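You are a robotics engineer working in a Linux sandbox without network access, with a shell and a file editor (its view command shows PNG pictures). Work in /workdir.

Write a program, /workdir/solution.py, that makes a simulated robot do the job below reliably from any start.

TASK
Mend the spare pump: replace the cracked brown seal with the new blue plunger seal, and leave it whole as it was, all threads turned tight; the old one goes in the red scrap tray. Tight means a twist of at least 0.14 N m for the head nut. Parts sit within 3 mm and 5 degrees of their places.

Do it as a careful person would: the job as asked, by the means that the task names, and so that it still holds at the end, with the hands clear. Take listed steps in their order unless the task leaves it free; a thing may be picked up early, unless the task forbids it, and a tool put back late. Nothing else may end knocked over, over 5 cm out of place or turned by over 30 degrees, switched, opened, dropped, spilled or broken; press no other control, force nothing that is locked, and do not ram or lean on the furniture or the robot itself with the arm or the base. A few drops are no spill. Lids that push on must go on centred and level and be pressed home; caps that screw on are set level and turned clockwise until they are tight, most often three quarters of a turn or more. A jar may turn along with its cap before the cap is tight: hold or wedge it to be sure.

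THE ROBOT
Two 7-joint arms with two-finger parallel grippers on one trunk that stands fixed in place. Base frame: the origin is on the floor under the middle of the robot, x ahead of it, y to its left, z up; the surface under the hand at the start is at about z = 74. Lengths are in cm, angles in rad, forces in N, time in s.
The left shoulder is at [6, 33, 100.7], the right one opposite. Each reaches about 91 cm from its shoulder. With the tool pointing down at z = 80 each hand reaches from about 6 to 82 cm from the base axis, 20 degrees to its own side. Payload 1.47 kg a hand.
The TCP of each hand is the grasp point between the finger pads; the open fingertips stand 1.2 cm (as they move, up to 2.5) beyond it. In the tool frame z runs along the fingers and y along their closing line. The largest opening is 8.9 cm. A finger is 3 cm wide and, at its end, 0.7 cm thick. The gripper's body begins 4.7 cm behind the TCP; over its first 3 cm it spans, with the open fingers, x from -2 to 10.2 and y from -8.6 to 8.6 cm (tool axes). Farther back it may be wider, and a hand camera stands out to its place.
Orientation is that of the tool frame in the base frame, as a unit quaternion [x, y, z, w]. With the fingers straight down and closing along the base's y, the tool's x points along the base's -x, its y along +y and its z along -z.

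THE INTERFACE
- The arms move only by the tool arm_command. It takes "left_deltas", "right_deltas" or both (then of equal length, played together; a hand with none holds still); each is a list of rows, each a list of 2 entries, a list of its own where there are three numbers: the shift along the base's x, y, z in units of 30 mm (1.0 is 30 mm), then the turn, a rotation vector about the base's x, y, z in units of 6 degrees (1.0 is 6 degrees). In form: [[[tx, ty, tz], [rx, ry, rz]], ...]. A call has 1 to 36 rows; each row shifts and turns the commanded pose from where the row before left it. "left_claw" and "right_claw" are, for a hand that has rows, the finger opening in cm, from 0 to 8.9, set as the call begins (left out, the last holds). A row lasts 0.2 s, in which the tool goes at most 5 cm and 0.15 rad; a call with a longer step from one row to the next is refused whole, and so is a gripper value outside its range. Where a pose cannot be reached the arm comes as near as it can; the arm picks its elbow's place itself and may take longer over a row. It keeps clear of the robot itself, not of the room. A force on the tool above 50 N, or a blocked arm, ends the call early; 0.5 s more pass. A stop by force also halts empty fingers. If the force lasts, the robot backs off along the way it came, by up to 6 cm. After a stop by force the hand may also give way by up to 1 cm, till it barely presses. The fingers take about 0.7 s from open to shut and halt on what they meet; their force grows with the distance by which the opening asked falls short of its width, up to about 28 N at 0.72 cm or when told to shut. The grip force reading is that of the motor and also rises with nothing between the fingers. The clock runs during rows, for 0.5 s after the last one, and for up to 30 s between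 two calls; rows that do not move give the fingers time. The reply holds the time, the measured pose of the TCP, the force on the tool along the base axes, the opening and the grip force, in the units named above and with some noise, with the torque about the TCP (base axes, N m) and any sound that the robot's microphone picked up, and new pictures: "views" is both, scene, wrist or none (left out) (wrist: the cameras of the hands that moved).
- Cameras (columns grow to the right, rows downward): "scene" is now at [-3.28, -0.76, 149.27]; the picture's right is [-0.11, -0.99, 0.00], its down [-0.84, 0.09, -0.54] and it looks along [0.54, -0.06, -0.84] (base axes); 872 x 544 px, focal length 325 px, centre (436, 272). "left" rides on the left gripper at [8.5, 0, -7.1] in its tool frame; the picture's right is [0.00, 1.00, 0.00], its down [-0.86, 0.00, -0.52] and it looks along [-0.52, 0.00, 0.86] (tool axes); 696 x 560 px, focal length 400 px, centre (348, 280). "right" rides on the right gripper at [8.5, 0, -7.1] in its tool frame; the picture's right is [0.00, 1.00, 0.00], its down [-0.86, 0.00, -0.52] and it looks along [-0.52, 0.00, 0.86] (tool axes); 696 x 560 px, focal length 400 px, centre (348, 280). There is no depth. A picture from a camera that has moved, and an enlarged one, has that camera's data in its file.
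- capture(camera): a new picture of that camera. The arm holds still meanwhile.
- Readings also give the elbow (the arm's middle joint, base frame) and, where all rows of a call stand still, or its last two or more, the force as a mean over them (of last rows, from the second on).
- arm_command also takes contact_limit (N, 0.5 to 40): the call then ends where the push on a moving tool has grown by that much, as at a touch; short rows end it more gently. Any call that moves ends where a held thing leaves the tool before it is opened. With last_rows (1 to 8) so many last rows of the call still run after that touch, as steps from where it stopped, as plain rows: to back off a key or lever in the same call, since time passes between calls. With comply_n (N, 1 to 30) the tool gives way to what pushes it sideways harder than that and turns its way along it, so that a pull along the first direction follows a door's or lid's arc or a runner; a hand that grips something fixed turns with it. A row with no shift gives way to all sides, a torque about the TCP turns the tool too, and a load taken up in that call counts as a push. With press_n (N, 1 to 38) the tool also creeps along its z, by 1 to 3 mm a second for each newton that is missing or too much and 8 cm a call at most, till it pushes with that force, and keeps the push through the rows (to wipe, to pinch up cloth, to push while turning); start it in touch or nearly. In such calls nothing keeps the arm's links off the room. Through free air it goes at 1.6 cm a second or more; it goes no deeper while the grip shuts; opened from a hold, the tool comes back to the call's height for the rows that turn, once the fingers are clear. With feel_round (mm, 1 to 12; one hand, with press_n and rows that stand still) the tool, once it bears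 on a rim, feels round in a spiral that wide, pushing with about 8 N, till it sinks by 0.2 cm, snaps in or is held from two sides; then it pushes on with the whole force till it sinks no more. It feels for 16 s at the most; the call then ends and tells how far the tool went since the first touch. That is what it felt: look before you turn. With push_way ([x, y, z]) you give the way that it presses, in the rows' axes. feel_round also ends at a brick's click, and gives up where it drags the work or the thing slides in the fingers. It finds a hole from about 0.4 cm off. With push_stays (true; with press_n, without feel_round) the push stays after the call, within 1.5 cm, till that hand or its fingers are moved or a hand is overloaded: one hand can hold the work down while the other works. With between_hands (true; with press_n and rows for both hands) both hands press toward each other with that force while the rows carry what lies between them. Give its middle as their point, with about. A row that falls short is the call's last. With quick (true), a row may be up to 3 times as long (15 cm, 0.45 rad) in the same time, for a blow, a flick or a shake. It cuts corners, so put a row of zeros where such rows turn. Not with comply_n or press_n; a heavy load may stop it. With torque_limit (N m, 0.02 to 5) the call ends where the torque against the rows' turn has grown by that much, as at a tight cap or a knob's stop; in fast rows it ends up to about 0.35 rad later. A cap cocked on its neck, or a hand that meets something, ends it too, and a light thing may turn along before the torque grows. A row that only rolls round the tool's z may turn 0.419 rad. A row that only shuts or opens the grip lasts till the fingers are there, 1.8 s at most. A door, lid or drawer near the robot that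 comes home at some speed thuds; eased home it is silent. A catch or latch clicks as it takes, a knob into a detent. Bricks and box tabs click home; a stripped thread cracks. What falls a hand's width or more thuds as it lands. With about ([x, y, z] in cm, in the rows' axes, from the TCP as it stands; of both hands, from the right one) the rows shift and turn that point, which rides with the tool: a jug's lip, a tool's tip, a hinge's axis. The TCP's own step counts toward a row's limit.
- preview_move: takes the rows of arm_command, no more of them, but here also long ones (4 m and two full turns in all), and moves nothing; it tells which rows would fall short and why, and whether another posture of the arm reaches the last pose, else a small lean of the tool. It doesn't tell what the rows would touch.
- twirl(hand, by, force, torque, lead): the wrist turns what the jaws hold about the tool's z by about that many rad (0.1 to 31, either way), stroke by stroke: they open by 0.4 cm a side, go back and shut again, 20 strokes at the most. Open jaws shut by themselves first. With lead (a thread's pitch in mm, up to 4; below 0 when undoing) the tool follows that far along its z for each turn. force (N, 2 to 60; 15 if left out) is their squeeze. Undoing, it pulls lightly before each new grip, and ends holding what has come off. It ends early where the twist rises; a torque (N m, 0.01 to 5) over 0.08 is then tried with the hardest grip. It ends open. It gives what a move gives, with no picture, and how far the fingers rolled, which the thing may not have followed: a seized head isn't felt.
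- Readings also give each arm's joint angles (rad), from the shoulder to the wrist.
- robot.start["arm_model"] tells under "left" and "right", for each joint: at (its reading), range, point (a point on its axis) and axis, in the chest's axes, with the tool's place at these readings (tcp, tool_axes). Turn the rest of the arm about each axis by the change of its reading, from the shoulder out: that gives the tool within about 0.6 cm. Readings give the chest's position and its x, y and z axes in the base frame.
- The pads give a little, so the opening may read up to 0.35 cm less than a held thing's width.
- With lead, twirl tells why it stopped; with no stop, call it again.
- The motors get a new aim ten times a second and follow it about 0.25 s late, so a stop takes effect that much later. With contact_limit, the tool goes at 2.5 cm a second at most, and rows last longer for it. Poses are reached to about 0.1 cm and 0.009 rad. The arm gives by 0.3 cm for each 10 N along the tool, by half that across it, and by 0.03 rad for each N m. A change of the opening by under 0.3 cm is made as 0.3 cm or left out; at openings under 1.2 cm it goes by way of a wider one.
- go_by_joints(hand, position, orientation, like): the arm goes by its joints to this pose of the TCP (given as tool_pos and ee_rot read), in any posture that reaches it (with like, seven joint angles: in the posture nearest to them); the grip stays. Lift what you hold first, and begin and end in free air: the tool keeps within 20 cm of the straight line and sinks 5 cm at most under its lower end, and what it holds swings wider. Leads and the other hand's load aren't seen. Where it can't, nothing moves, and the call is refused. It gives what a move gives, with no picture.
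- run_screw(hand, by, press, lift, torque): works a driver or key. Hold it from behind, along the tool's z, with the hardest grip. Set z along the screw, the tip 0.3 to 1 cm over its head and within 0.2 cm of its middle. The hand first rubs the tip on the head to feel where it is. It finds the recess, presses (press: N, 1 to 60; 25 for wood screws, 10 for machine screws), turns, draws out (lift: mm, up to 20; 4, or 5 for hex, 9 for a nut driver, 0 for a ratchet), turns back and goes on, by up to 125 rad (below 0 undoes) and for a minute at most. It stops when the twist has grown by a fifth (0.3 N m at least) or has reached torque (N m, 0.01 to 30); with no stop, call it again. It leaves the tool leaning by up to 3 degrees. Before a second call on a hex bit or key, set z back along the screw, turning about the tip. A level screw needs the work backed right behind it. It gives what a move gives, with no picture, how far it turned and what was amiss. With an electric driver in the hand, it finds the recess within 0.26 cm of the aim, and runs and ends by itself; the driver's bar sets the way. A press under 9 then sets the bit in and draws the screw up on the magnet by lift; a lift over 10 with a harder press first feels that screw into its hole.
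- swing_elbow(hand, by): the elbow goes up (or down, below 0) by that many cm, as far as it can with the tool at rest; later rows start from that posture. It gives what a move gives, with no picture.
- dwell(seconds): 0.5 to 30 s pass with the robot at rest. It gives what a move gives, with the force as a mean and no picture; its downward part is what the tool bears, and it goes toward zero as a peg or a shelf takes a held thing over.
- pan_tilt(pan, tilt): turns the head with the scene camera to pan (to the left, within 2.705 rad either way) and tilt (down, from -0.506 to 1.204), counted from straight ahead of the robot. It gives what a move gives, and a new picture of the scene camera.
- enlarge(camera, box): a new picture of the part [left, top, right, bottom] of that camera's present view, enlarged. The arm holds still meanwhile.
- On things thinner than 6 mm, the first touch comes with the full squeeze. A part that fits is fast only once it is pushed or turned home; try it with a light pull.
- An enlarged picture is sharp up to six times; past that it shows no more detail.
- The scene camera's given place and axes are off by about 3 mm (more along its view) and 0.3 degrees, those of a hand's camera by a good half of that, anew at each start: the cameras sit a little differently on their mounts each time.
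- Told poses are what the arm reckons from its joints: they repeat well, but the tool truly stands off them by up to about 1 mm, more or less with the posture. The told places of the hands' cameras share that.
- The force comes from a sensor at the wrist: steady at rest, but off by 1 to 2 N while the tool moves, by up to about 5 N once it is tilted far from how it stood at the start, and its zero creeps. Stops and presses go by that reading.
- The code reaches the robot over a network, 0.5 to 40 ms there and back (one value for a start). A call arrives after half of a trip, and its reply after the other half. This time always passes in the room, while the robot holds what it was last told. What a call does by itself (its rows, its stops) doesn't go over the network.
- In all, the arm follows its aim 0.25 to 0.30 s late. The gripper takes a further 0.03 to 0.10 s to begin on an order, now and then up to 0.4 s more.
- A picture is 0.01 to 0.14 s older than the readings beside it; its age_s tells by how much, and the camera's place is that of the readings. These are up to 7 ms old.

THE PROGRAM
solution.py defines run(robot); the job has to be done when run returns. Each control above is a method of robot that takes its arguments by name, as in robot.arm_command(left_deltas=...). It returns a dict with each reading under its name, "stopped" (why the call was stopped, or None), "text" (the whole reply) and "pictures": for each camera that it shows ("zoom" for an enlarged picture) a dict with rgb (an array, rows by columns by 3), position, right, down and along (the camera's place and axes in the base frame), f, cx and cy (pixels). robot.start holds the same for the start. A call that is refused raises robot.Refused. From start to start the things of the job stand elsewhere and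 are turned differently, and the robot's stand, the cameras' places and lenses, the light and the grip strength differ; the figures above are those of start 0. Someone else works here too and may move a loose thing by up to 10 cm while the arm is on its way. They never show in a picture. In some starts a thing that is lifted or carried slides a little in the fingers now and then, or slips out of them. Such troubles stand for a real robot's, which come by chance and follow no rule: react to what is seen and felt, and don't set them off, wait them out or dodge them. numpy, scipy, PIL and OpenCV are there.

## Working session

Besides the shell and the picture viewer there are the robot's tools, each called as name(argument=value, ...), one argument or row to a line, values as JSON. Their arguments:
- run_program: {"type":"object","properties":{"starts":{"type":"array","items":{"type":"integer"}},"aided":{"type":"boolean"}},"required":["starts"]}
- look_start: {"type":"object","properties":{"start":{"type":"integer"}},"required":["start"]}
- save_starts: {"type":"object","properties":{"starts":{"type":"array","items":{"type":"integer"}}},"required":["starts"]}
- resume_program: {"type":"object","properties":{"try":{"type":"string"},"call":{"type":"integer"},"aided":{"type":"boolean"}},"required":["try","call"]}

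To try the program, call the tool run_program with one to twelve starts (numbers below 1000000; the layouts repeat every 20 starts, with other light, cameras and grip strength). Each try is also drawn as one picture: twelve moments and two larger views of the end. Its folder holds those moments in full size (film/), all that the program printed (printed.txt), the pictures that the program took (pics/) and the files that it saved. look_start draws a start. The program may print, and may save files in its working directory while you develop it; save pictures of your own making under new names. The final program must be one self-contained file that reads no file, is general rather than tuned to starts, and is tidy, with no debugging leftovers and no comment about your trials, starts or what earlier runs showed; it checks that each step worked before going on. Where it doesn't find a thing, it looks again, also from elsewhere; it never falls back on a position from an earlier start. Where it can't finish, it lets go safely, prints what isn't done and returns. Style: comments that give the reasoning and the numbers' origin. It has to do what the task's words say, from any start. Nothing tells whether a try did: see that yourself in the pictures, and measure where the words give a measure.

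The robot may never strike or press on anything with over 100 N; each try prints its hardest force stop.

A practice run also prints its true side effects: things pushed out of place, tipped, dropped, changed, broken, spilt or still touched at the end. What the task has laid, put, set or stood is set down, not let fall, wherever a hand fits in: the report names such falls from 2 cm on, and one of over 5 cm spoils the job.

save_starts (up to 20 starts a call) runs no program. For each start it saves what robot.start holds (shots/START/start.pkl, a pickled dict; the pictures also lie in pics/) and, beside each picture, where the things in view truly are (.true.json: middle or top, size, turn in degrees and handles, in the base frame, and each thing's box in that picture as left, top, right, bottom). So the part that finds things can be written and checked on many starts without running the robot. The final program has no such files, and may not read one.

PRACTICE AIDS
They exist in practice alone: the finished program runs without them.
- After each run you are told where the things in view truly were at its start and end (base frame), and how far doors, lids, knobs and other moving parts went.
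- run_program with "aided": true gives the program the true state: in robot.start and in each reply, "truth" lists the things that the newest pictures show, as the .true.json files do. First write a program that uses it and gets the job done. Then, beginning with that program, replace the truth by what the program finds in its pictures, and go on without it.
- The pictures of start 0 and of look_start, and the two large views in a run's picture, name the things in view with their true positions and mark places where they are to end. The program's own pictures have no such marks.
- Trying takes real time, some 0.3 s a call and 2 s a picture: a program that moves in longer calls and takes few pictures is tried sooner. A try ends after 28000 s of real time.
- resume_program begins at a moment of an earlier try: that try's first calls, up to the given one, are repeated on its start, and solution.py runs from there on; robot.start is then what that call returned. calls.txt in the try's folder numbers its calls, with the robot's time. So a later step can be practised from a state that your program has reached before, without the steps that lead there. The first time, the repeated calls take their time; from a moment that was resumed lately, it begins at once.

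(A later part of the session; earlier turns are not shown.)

```bash
cd /workdir && wc -l src/*.py dev/* && cat src/p1_geometry.py src/p2_vision.py
```

```text
   147 src/p1_geometry.py
   154 src/p2_vision.py
   219 src/p3_things.py
   196 src/p4_hand.py
   275 src/p5_bench.py
   415 src/p6_job.py
   121 dev/aid1.py
    63 dev/cal1.py
    97 dev/core.py
    25 dev/dims.py
    27 dev/e1.py
    31 dev/e10.py
    28 dev/e11.py
    31 dev/e12.py
    38 dev/e13.py
    29 dev/e14.py
    23 dev/e15.py
    26 dev/e16.py
    11 dev/e2.py
    21 dev/e3.py
    32 dev/e4.py
    27 dev/e5.py
    34 dev/e6.py
    24 dev/e7.py
    41 dev/e8.py
    23 dev/e9.py
     6 dev/ed.py
     3 dev/lg.sh
    65 dev/lib0.py
     5 dev/mk.sh
    12 dev/mont.py
    38 dev/off.py
    32 dev/off2.py
    10 dev/sc.py
    51 dev/shapes.py
    10 dev/sm.py
   207 dev/vis.py
   106 dev/wrap.py
  2703 total
"""Mend the spare pump: swap the cracked brown plunger seal for the new blue one.

The fingers spin the two head nuts off, lift head and seal case away in one piece, change the
seal, and put all back; the tee wrench then pulls the nuts tight. Things are found by fitting
models of their outlines to the pictures, and each is looked at again just before it is taken
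and, in the fingers, just before it is fitted. Lengths are in cm, angles in degrees, forces in N.
"""
import itertools
import math

import cv2
import numpy as np
from numpy.linalg import norm
from scipy.spatial import ConvexHull
from scipy.spatial.transform import Rotation

TABLE = 74.0
ORIGIN, UP = np.zeros(3), np.array([0.0, 0.0, 1.0])


class Trouble(Exception):
    """A step went wrong."""


class Dropped(Trouble):
    """The held thing has left the fingers."""


# ---------------------------------------------------------------------------------- geometry

def wrap(angle, period=360.0):
    return (angle + period / 2) % period - period / 2


def turn(yaw=0.0, pitch=0.0, roll=0.0):
    return Rotation.from_euler('ZYX', [yaw, pitch, roll], degrees=True).as_matrix()


def attitude(angles):
    """Tool axes for (yaw, lean, roll).

    All zero is fingers down with the camera toward the robot. The lean is about the closing line;
    a positive one brings the camera under the hand.
    """
    return turn(angles[0], -angles[1], angles[2]) * [-1, 1, -1]


def angles_of(R, near):
    """The reverse of `attitude`, with the yaw within half a turn of `near`."""
    yaw, pitch, roll = Rotation.from_matrix(R * [-1, 1, -1]).as_euler('ZYX', degrees=True)
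    return np.array([near + wrap(yaw - near), -pitch, roll])


class Pose:
    """A place and axes. `match` tells how well it fitted, if it comes from a picture."""

    def __init__(self, at, R=np.eye(3), match=0.0):
        self.at, self.R, self.match = np.array(at, float), R, match

    @property
    def yaw(self):
        return math.degrees(math.atan2(self.R[1, 0], self.R[0, 0]))

    @property
    def tilt(self):
        return math.degrees(math.acos(min(1.0, abs(self.R[2, 2]))))

    def place(self, points):
        return np.asarray(points, float) @ self.R.T + self.at

    def local(self, points):
        return (np.asarray(points, float) - self.at) @ self.R

    def carrying(self, inner):
        """Where a pose given in this one's frame is."""
        return Pose(self.place(inner.at), self.R @ inner.R, inner.match)

    def relative(self, outer):
        """A pose, given in this one's frame."""
        return Pose(self.local(outer.at), self.R.T @ outer.R, outer.match)


def ring(radius, z, at=(0, 0), sides=32):
    """Corners of a level regular polygon; a hexagon has its flats toward x."""
    a = np.radians(30 + np.arange(sides) * 360 / sides)
    return np.column_stack([at[0] + radius * np.cos(a), at[1] + radius * np.sin(a), np.full(sides, z)])


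def oblong(length, width, corner, z, at=(0, 0)):
    """Outline of a level rectangle with rounded corners."""
    a = np.radians([quarter * 90 + k * 22.5 for quarter in range(4) for k in range(5)])
    signs = np.repeat([[1, 1], [-1, 1], [-1, -1], [1, -1]], 5, 0)
    flat = signs * [length / 2 - corner, width / 2 - corner] + corner * np.column_stack([np.cos(a), np.sin(a)])
    return np.column_stack([flat + at, np.full(20, z)])


class Solid:
    """The convex hull of some outlines. It shows its silhouette, and those `rims` that face the eye."""

    def __init__(self, *outlines, rims=()):
        self.corners, self.rims = np.concatenate(outlines), rims
        self.faces = np.unique(ConvexHull(self.corners).equations.round(6), axis=0)

    def segments(self, eye):
        rays = self.corners - eye
        sight = rays.mean(0)
        flat = rays @ np.linalg.svd(sight[None])[2][1:].T / np.maximum(rays @ sight, 1e-3)[:, None]
        middle = self.corners[:, 2].mean()
        loops = [self.corners[ConvexHull(flat).vertices]]
        loops += [rim for rim in self.rims if (eye[2] - rim[0, 2]) * (rim[0, 2] - middle) > 0]
        return np.concatenate([np.stack([loop, np.roll(loop, -1, 0)], 1) for loop in loops])

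    def blocks(self, points, eye):
        """Whether the sight line from each point to the eye passes through the solid."""
        outside = points @ self.faces[:, :3].T + self.faces[:, 3]
        rate = (eye - points) @ self.faces[:, :3].T
        cross = -outside / np.where(abs(rate) < 1e-9, 1e-9, rate)
        return np.where(rate > -1e-9, cross, 1).min(1) - np.where(rate > -1e-9, 0, cross).max(1).clip(0) > 1e-3


def prism(outline, foot, top, holes=()):
    """An upright solid on an outline, with the outlines of the holes through it."""
    low, high = ([loop + [0, 0, z] for loop in (outline, *holes)] for z in (foot, top))
    return Solid(low[0], high[0], rims=low + high)


def edge_points(shape, eye, spacing):
    """Points on the edges of a shape (a list of solids) that the eye sees, and the edges' directions."""
    points, ways = [], []
    for part in shape:
        segments = part.segments(eye)
        span = segments[:, 1] - segments[:, 0]
        length = norm(span, axis=1)
        ends = np.cumsum(length)
        along = np.arange(spacing / 2, ends[-1], spacing)
        k = np.searchsorted(ends, along)
        way = span[k] / length[k, None]
        point = segments[k, 1] - way * (ends[k] - along)[:, None]
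        seen = np.ones(len(point), bool)
        for other in shape:
            if other is not part:
                seen &= ~other.blocks(point, eye)
        points.append(point[seen])
        ways.append(way[seen])
    return np.concatenate(points), np.concatenate(ways)


# ------------------------------------------------------------------------------------ vision

class View:
    """A picture with its camera's true pose (axes right, down, along).

    `mount` is that pose in the frame of the told one; `white` is the camera's colour for grey.
    """

    def __init__(self, picture, mount=Pose(ORIGIN), white=1.0):
        self.rgb, self.white = np.asarray(picture['rgb'], np.float32), white
        told = np.array([picture['right'], picture['down'], picture['along']], float).T
        self.camera = Pose(picture['position'], told).carrying(mount)
        # The told centre counts from the first pixel's corner, OpenCV from its middle.
        self.f, self.centre = picture['f'], np.array([picture['cx'], picture['cy']]) - 0.5
        self.smooth = cv2.GaussianBlur(self.rgb, (0, 0), 0.7)
        self.clear = np.ones(self.rgb.shape[:2], np.uint8)
        # Products of the colour slopes, relative to the brightness so that dark and light count alike.
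        blurred = cv2.GaussianBlur(self.rgb, (0, 0), 1.2)
        level = norm(blurred, axis=2, keepdims=True) + 40
        gx, gy = (cv2.Sobel(blurred, cv2.CV_32F, k, 1 - k, scale=0.125) / level for k in (1, 0))
        self.slopes = np.dstack([(gx * gx).sum(2), (gx * gy).sum(2), (gy * gy).sum(2)])

    def project(self, points):
        local = self.camera.local(points)
        return self.centre + self.f * local[..., :2] / np.maximum(local[..., 2:], 0.1)

    def on_level(self, pixel, z):
        ray = self.camera.R @ np.append((pixel - self.centre) / self.f, 1)
        return self.camera.at + ray * (z - self.camera.at[2]) / min(ray[2], -1e-3)

    def pixel_size(self, point):
        return max(self.camera.local(point)[2], 1.0) / self.f

    def shows(self, points):
        return sample(self.clear, self.project(points)) > 0

    def hide(self, corners):
        cv2.fillConvexPoly(self.clear, cv2.convexHull(self.project(corners).round().astype(np.int32)), 0)

    def shares(self, rgb):
        """Red, green and blue as shares of their sum, without the camera's cast."""
        rgb = rgb / self.white + 4  # the 4 keeps the grain in black parts from looking coloured
        return np.moveaxis(rgb / rgb.sum(-1, keepdims=True), -1, 0)

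    def outline(self, shape, pose):
        """A shape's visible edge points, 3 px apart: in space, in the picture, and their normals."""
        points, ways = edge_points(shape, pose.local(self.camera.at), 3 * self.pixel_size(pose.at))
        points, ways = pose.place(points), ways @ pose.R.T
        seen = self.shows(points)
        points, ways = points[seen], ways[seen]
        pixels = self.project(points)
        tangent = self.project(points + 0.01 * ways) - pixels
        return points, pixels, tangent[:, ::-1] * [1, -1] / (norm(tangent, axis=1)[:, None] + 1e-12)


def sample(image, pixels):
    """The image at these places; zero outside it."""
    if pixels.size == 0:
        return np.zeros(pixels.shape[:-1] + image.shape[2:])
    grid = np.asarray(pixels, np.float32).reshape(-1, pixels.shape[-2], 2)
    return cv2.remap(image, grid, None, cv2.INTER_LINEAR).reshape(pixels.shape[:-1] + image.shape[2:])


def cast_of(picture):
    """The colour of the grey table, which fills most of the picture's middle."""
    rgb = np.asarray(picture['rgb'], float)
    rows, columns = rgb.shape[:2]
    middle = rgb[rows // 5:rows * 3 // 5, columns // 4:columns * 3 // 4].reshape(-1, 3)
    white = np.median(middle[middle.sum(1) >= np.median(middle.sum(1))], axis=0)
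    return white / white.mean()


def scan(view, shape, poses, radius, axes=np.eye(3)):
    """The best of the poses, each tried at all shifts within `radius` along the first two `axes`.

    Its `match` is near 1 where the picture has edges all along the outline, near 0 by chance.
    """
    best = Pose(poses[0].at, poses[0].R)
    for pose in poses:
        points, _, normals = view.outline(shape, pose)
        if len(points) < 12:
            continue
        keep = slice(None, None, 1 + len(points) // 150)
        points, (nx, ny) = points[keep], normals[keep].T
        pitch = 1.5 * view.pixel_size(pose.at)
        line = np.arange(-int(radius / pitch), int(radius / pitch) + 1) * pitch
        shifts = np.stack(np.meshgrid(line, line), -1).reshape(-1, 2) @ axes.T[:2]
        xx, xy, yy = np.moveaxis(sample(view.slopes, view.project(points + shifts[:, None])), -1, 0)
        across = np.sqrt((xx * nx * nx + 2 * xy * nx * ny + yy * ny * ny).clip(0))
        along = np.sqrt((xx + yy - across ** 2).clip(0))
        score = ((across - along) / (across + along + 0.02)).mean(1)
        if score.max() > best.match:
            best = Pose(pose.at + shifts[score.argmax()], pose.R, score.max())
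    return best


def nearest_edges(view, pixels, normals, reach):
    """For each point, how far along its normal the best edge lies (px), and its contrast (0: none)."""
    steps = np.arange(-reach - 1.5, reach + 1.6, 0.5)
    line = pixels[:, None] + steps[:, None] * normals[:, None]
    tangent = normals[:, None, ::-1] * [1, -1]
    colours = sum(sample(view.smooth, line + k * tangent) for k in (-1, 0, 1)) / 3
    slope = norm(colours[:, 4:] - colours[:, :-4], axis=-1)
    contrast = (slope / (norm(colours[:, 4:] + colours[:, :-4], axis=-1) / 2 + 40))[:, 1:-1]
    before, peak, after = slope[:, :-2], slope[:, 1:-1], slope[:, 2:]
    offsets = steps[3:-3] + 0.25 * (before - after) / np.minimum(before - 2 * peak + after, -1e-6)
    merit = np.sqrt(contrast) * np.exp(-0.5 * (steps[3:-3] / (0.7 * reach)) ** 2)
    merit *= (peak >= before) & (peak > after) & (contrast > 0.035)
    best = np.arange(len(pixels)), merit.argmax(1)
    return offsets[best], contrast[best] * (merit[best] > 0)


def fit(view, shape, pose, play, axes=np.eye(3), pivot=None):
    """Slide a shape onto the edges near it, by robust least squares.

    `play` is how far it may plausibly shift along and turn about the three `axes`. The result's
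    `match` is the share of its edge points that have an edge within a pixel.
    """
    pose, moved = Pose(pose.at, pose.R), np.zeros(6)
    scale = np.concatenate([play[:3], np.radians(play[3:])])
    for reach in (6, 4, 3, 2, 2, 1.5, 1.5):
        points, pixels, normals = view.outline(shape, pose)
        if len(points) < 12:
            return Pose(pose.at, pose.R)
        centre = pose.at if pivot is None else pivot
        gaps, contrast = nearest_edges(view, pixels, normals, reach)
        motions = list(axes.T) + [np.cross(axis, points - centre) for axis in axes.T]
        rates = np.array([((view.project(points + 1e-4 * m) - pixels) * normals).sum(1) / 1e-4 for m in motions])
        rates, gaps, step = rates.T * scale, gaps * (contrast > 0), np.zeros(6)
        for _ in range(4):
            weight = 4 * np.minimum(1, contrast / 0.2) / (1 + ((gaps - rates @ step) / (0.25 * reach)) ** 2) ** 2
            step = np.linalg.solve((rates.T * weight) @ rates + np.eye(6), (rates.T * weight) @ gaps - moved)
        moved += step
        swing = Rotation.from_rotvec(axes @ (step * scale)[3:]).as_matrix()
        pose = Pose(centre + swing @ (pose.at - centre) + axes @ (step * scale)[:3], swing @ pose.R,
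                    np.mean((contrast > 0) & (abs(gaps - rates @ step) < 1)))
    return pose


def patches(view, colour):
    """Middle and size (px) of each patch of a colour."""
    mask = (colour(*view.shares(view.smooth)) & (view.clear > 0)).astype(np.uint8)
    _, _, boxes, middles = cv2.connectedComponentsWithStats(cv2.morphologyEx(mask, cv2.MORPH_CLOSE, np.ones((3, 3))))
    return [(middle, max(box[2:4])) for box, middle in zip(boxes[1:], middles[1:]) if box[4] > 5]


def specks(view, size):
    """Places where edges of all directions crowd within `size` px, as they do on a small part."""
    xx, xy, yy = np.moveaxis(cv2.GaussianBlur(view.slopes, (0, 0), size / 3), -1, 0)
    weaker = ((xx + yy) / 2 - np.hypot((xx - yy) / 2, xy)) * view.clear
    peaks = (weaker >= cv2.dilate(weaker, np.ones((int(size) | 1,) * 2))) & (weaker * size > 1e-3)
    return [(np.array([column, row], float), size) for row, column in np.argwhere(peaks)]
```

```bash
cd /workdir && cat src/p3_things.py
```

```text
# -------------------------------------------------------------------------------- the things
# Sizes were measured in the hand cameras' pictures. Each model has its origin in the middle of
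# its foot and its length along x.

DECK = 7.8           # top of the crankcase over the table; seals and seal case stand on it
PLUNGERS = (-2.1, 2.1)
PLUNGER_TOP = 1.9    # over the deck, as are the next two
HEAD_TOP = 5.2
STUD_TOP = 6.5
STUDS = (-5.6, 5.6)
THREAD = 0.75        # a nut rises this far from its seat before it is free
PITCH = 1.25         # mm
HANDLE = 9.5         # middle of the wrench's handle over the mouth of its socket
STAND_FLOOR, STAND_TOP = 0.4, 2.75
TRAY_FLOOR = 0.4


def is_blue(r, g, b):
    return (b > 0.43) & (r < 0.27)


def is_red(r, g, b):
    return (r > 0.5) & (g < 0.25)


def is_brown(r, g, b):
    return (r > 0.41) & (g > 0.25) & (b < 0.29)


def is_brass(r, g, b):
    return (b < 0.24) & (g > 0.34)


def is_steel(r, g, b):
    return np.maximum(abs(r - 1 / 3), abs(b - 1 / 3)) < 0.06


class Thing:
    """Something on the bench, and where it was last seen.

    `size` is its length, width and height, `period` the turn after which it looks the same (0 if
    round). `skin` are points on it that have its `colour`. `columns` are the blocks that a hand
    has to keep off: x, y, length, width and top.
    """

    def __init__(self, name, shape, size, period, colour=None, skin=None, columns=None):
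        self.name, self.shape, self.size, self.period = name, shape, np.array(size), period
        self.colour, self.skin = colour, skin
        self.squeeze, self.held_shape = 0.0, shape  # the opening to ask for to hold it, and its shape then
        self.columns = columns or [(0, 0, *size)]
        self.small = max(size) < 3
        self.centre = UP * size[2] / 2
        self.corners = np.concatenate([part.corners for part in shape])
        self.pose = None

    @property
    def middle(self):
        return self.pose.place(self.centre)

    def postures(self, foot):
        """The ways it can rest on a point. The steps move its ends by a few pixels."""
        step = min(15, 60 / self.size[0])
        poses = [Pose(foot, turn(yaw)) for yaw in np.arange(0, self.period or 1, step)]
        if self.small:
            lying = [turn(yaw, 90) for yaw in range(0, 180, 15)]
            poses += [Pose(foot + UP * self.size[0] / 2 - R @ self.centre, R) for R in lying]
        return poses

    def has_colour(self, view, pose):
        if self.colour is None:
            return True
        skin = pose.place(self.skin)
        rgb = sample(view.smooth, view.project(skin[view.shows(skin)]))
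        return len(rgb) > 0 and np.mean(self.colour(*view.shares(rgb))) > 0.5


def new_nut():
    shape = [prism(ring(0.758, 0, sides=6), 0, 1.6, [ring(0.42, 0)])]
    return Thing('a head nut', shape, (1.31, 1.31, 1.6), 60, is_steel, ring(0.5, 1.2))


def seal_shape(stretch=(1, 1, 1)):
    return [Solid(ring(1.08, 0) * stretch, ring(1.08, 1.08) * stretch, rims=[ring(0.64, z) * stretch for z in (0, 1.08)])]


def new_seal(name, colour):
    return Thing(name, seal_shape(), (2.15, 2.15, 1.1), 0, colour, ring(0.85, 0.9))


def new_stack():
    """The seal case with the brass head on it; the valves between them stay in when both are lifted."""
    shape = [prism(oblong(13.56, 4.24, 0.37, 0), 0, 3.2),
             prism(oblong(13.24, 3.19, 0.3, 0), 3.2, HEAD_TOP, [ring(0.49, 0, (x, 0)) for x in STUDS])]
    shape += [Solid(ring(1.015, HEAD_TOP, (x, 0), 6), ring(1.015, HEAD_TOP + 0.43, (x, 0), 6)) for x in PLUNGERS]
    return Thing('the head with the seal case', shape, (13.6, 4.2, HEAD_TOP), 180, is_brass,
                 oblong(9, 2, 0.9, HEAD_TOP), [(0, 0, 13.6, 4.2, HEAD_TOP), (0, 0, 6.2, 2, HEAD_TOP + 0.5)])


def new_pump(stack):
    """Base plate, crankcase and motor, as first seen: with the stack on it."""
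    motor = Solid(*[ring(4.43, x, (0, 5.43))[:, [2, 0, 1]] for x in (11, 23.6)])
    shape = [prism(oblong(33.5, 12.3, 0.1, 0, (7.75, 0)), 0, 0.65), prism(oblong(15.2, 7.7, 0.8, 0), 0.65, DECK), motor]
    shape += [Solid(part.corners + UP * DECK) for part in stack.shape[:2]]
    columns = [(7.75, 0, 33.5, 12.3, 0.65), (0, 0, 15.2, 8, DECK), (15.7, 0, 16, 8.9, 10)]
    columns += [(x, 0, 0.8, 0.8, DECK + STUD_TOP) for x in STUDS]
    columns += [(x, 0, 2.2, 2.2, DECK + PLUNGER_TOP) for x in PLUNGERS]
    return Thing('the pump', shape, (15, 12, 13), 360, is_brass, stack.skin + UP * DECK, columns)


def new_tray():
    rim = oblong(12, 10, 0.78, 2.45)
    shape = [Solid(oblong(12, 10, 0.78, 0), rim, rims=[rim])]
    walls = [(x, 0, 0.5, 10, 2.6) for x in (-5.75, 5.75)] + [(0, y, 12, 0.5, 2.6) for y in (-4.75, 4.75)]
    return Thing('the red scrap tray', shape, (12, 10, 2.6), 180, is_red, oblong(10, 8, 3, 1.5),
                 [(0, 0, 12, 10, TRAY_FLOOR)] + walls)


def new_wrench():
    rounding = [(0.32 * (1 - math.cos(a)), 0.32 * (1 - math.sin(a))) for a in np.radians([0, 30, 60, 90])]
    handle = [oblong(8 - 2 * inward, 1.6 - 2 * inward, 0.321 - inward, HANDLE + side * (0.8 - lower))
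              for side in (1, -1) for inward, lower in rounding]
    shape = [Solid(*handle), Solid(ring(1.105, 0), ring(1.105, 2.57), ring(0.43, 3.3)),
             Solid(ring(0.43, 3.2), ring(0.43, HANDLE - 0.7))]
    return Thing('the tee wrench', shape, (8, 2.2, HANDLE + 0.8), 180, is_blue, oblong(6, 0.4, 0.1, HANDLE + 0.3))


def new_stand():
    return Thing('the wrench stand', [prism(oblong(6, 6, 0.2, 0), 0, STAND_TOP, [ring(1.18, 0)])], (6, 6, STAND_TOP), 90)


def new_leaflet():
    """An A3 board that leans back by 30 degrees on a prop; the origin is under its lower edge."""
    board = [np.array([[x, back + 15 * rise, 26.5 * rise] for x in (-21, 21) for rise in (0, 1)]) for back in (0, 0.3)]
    steps = [(0, (20 + y) / 2, 42, 20 - y, min(26.5, 1.8 * (y + 1))) for y in range(15)]
    return Thing('the leaflet', [Solid(*board)], (42, 20, 26.5), 360, columns=steps)


PLUNGER_SHAPE = [Solid(ring(0.6, 0), ring(0.6, PLUNGER_TOP - 0.25), ring(0.45, PLUNGER_TOP))]

# The rubber pad and the steel tip of each wide-open finger, in the tool's frame.
FINGER_SHAPE = [Solid(*[oblong(length, width, corner, side * y, (tip - length / 2, 0.05))[:, [1, 2, 0]] for y in faces])
                for side in (1, -1)
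                for length, width, corner, tip, faces in ((4.0, 2.935, 0.29, 1.095, (4.452, 4.567)),
                                                          (1.8, 3.416, 0.37, 1.071, (4.567, 5.048)))]


def box_points(low, high, spacing=1.0):
    """A grid of points over the faces of a box."""
    lines = [np.linspace(a, b, math.ceil(abs(b - a) / spacing) + 1) for a, b in zip(low, high)]
    grid = np.stack(np.meshgrid(*lines), -1).reshape(-1, 3)
    return grid[((grid == low) | (grid == high)).any(1)]


class Room:
    """The bench as upright blocks: what a hand has to keep off, and what a part can lie on."""

    def __init__(self, things):
        rows = []
        for thing in things:
            if thing.pose is not None and thing.small:
                rows.append([*thing.middle[:2], 0, *[max(thing.size) / 2] * 2, thing.middle[2] + max(thing.size) / 2])
            elif thing.pose is not None:
                for x, y, length, width, top in thing.columns:
                    at = thing.pose.place([x, y, top])
                    rows.append([*at[:2], math.radians(thing.pose.yaw), length / 2, width / 2, at[2]])
        self.x, self.y, self.yaw, self.half_length, self.half_width, self.top = np.reshape(rows, (-1, 6)).T

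    def _beside(self, points):
        """The level distance from each point to each block."""
        dx, dy = points[:, :1] - self.x, points[:, 1:2] - self.y
        c, s = np.cos(self.yaw), np.sin(self.yaw)
        return np.hypot((abs(c * dx + s * dy) - self.half_length).clip(0), (abs(c * dy - s * dx) - self.half_width).clip(0))

    def floor(self, points, margin=0.0):
        """The height of what is under each point, or within `margin` of being so."""
        return np.where(self._beside(np.atleast_2d(points)) <= margin, self.top, TABLE).max(1, initial=TABLE)

    def gap(self, points, level):
        """How near the points come to any block that stands out over a level."""
        gaps = np.hypot(self._beside(points), (points[:, 2:] - self.top).clip(0))
        return gaps[:, self.top > level + 0.1].min(initial=99)

    def hides(self, point, eye):
        sight = point + np.linspace(0, 1, 200)[:, None] * (eye - point)
        return (self.floor(sight) > sight[:, 2] + 0.5).any()


LEVEL_PLAY = (0.3, 0.3, 0.005, 0.01, 0.01, 8)  # of a thing that rests on something level


def settle(view, thing, poses, radius):
    """Fit a resting thing near one of the poses; None if it isn't there."""
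    rough = scan(view, thing.shape, poses, radius)
    if rough.match < 0.2:
        return None
    pose = fit(view, thing.shape, rough, LEVEL_PLAY, pivot=rough.place(thing.centre))
    return pose if pose.match > 0.45 and thing.has_colour(view, pose) else None


def search(view, thing, room, near, within):
    """Look for a thing all over a picture, no farther than `within` from the point `near`."""
    if thing.colour is is_steel:
        marks = specks(view, max(thing.size) / view.pixel_size(near))
    else:
        marks = patches(view, thing.colour)
    rise = thing.skin[0, 2]
    levels = {TABLE, *room.top[room.half_width > 1.5]} if thing.small else {TABLE}
    seeds = []
    for (pixel, extent), level in itertools.product(marks, levels):
        foot = view.on_level(pixel, level + rise) - UP * rise
        skin = foot + UP * rise
        if norm((foot - near)[:2]) < within and 0.4 < extent * view.pixel_size(skin) / max(thing.size) < 2:
            if not thing.small or (room.floor(foot)[0] == level and not room.hides(skin, view.camera.at)):
                seeds.append(foot)
    seeds.sort(key=lambda foot: norm((foot - near)[:2]))
    found = [settle(view, thing, thing.postures(foot), 0.9 if thing.small else 3) for foot in seeds[:25]]
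    return max(filter(None, found), key=lambda pose: pose.match, default=None)
```

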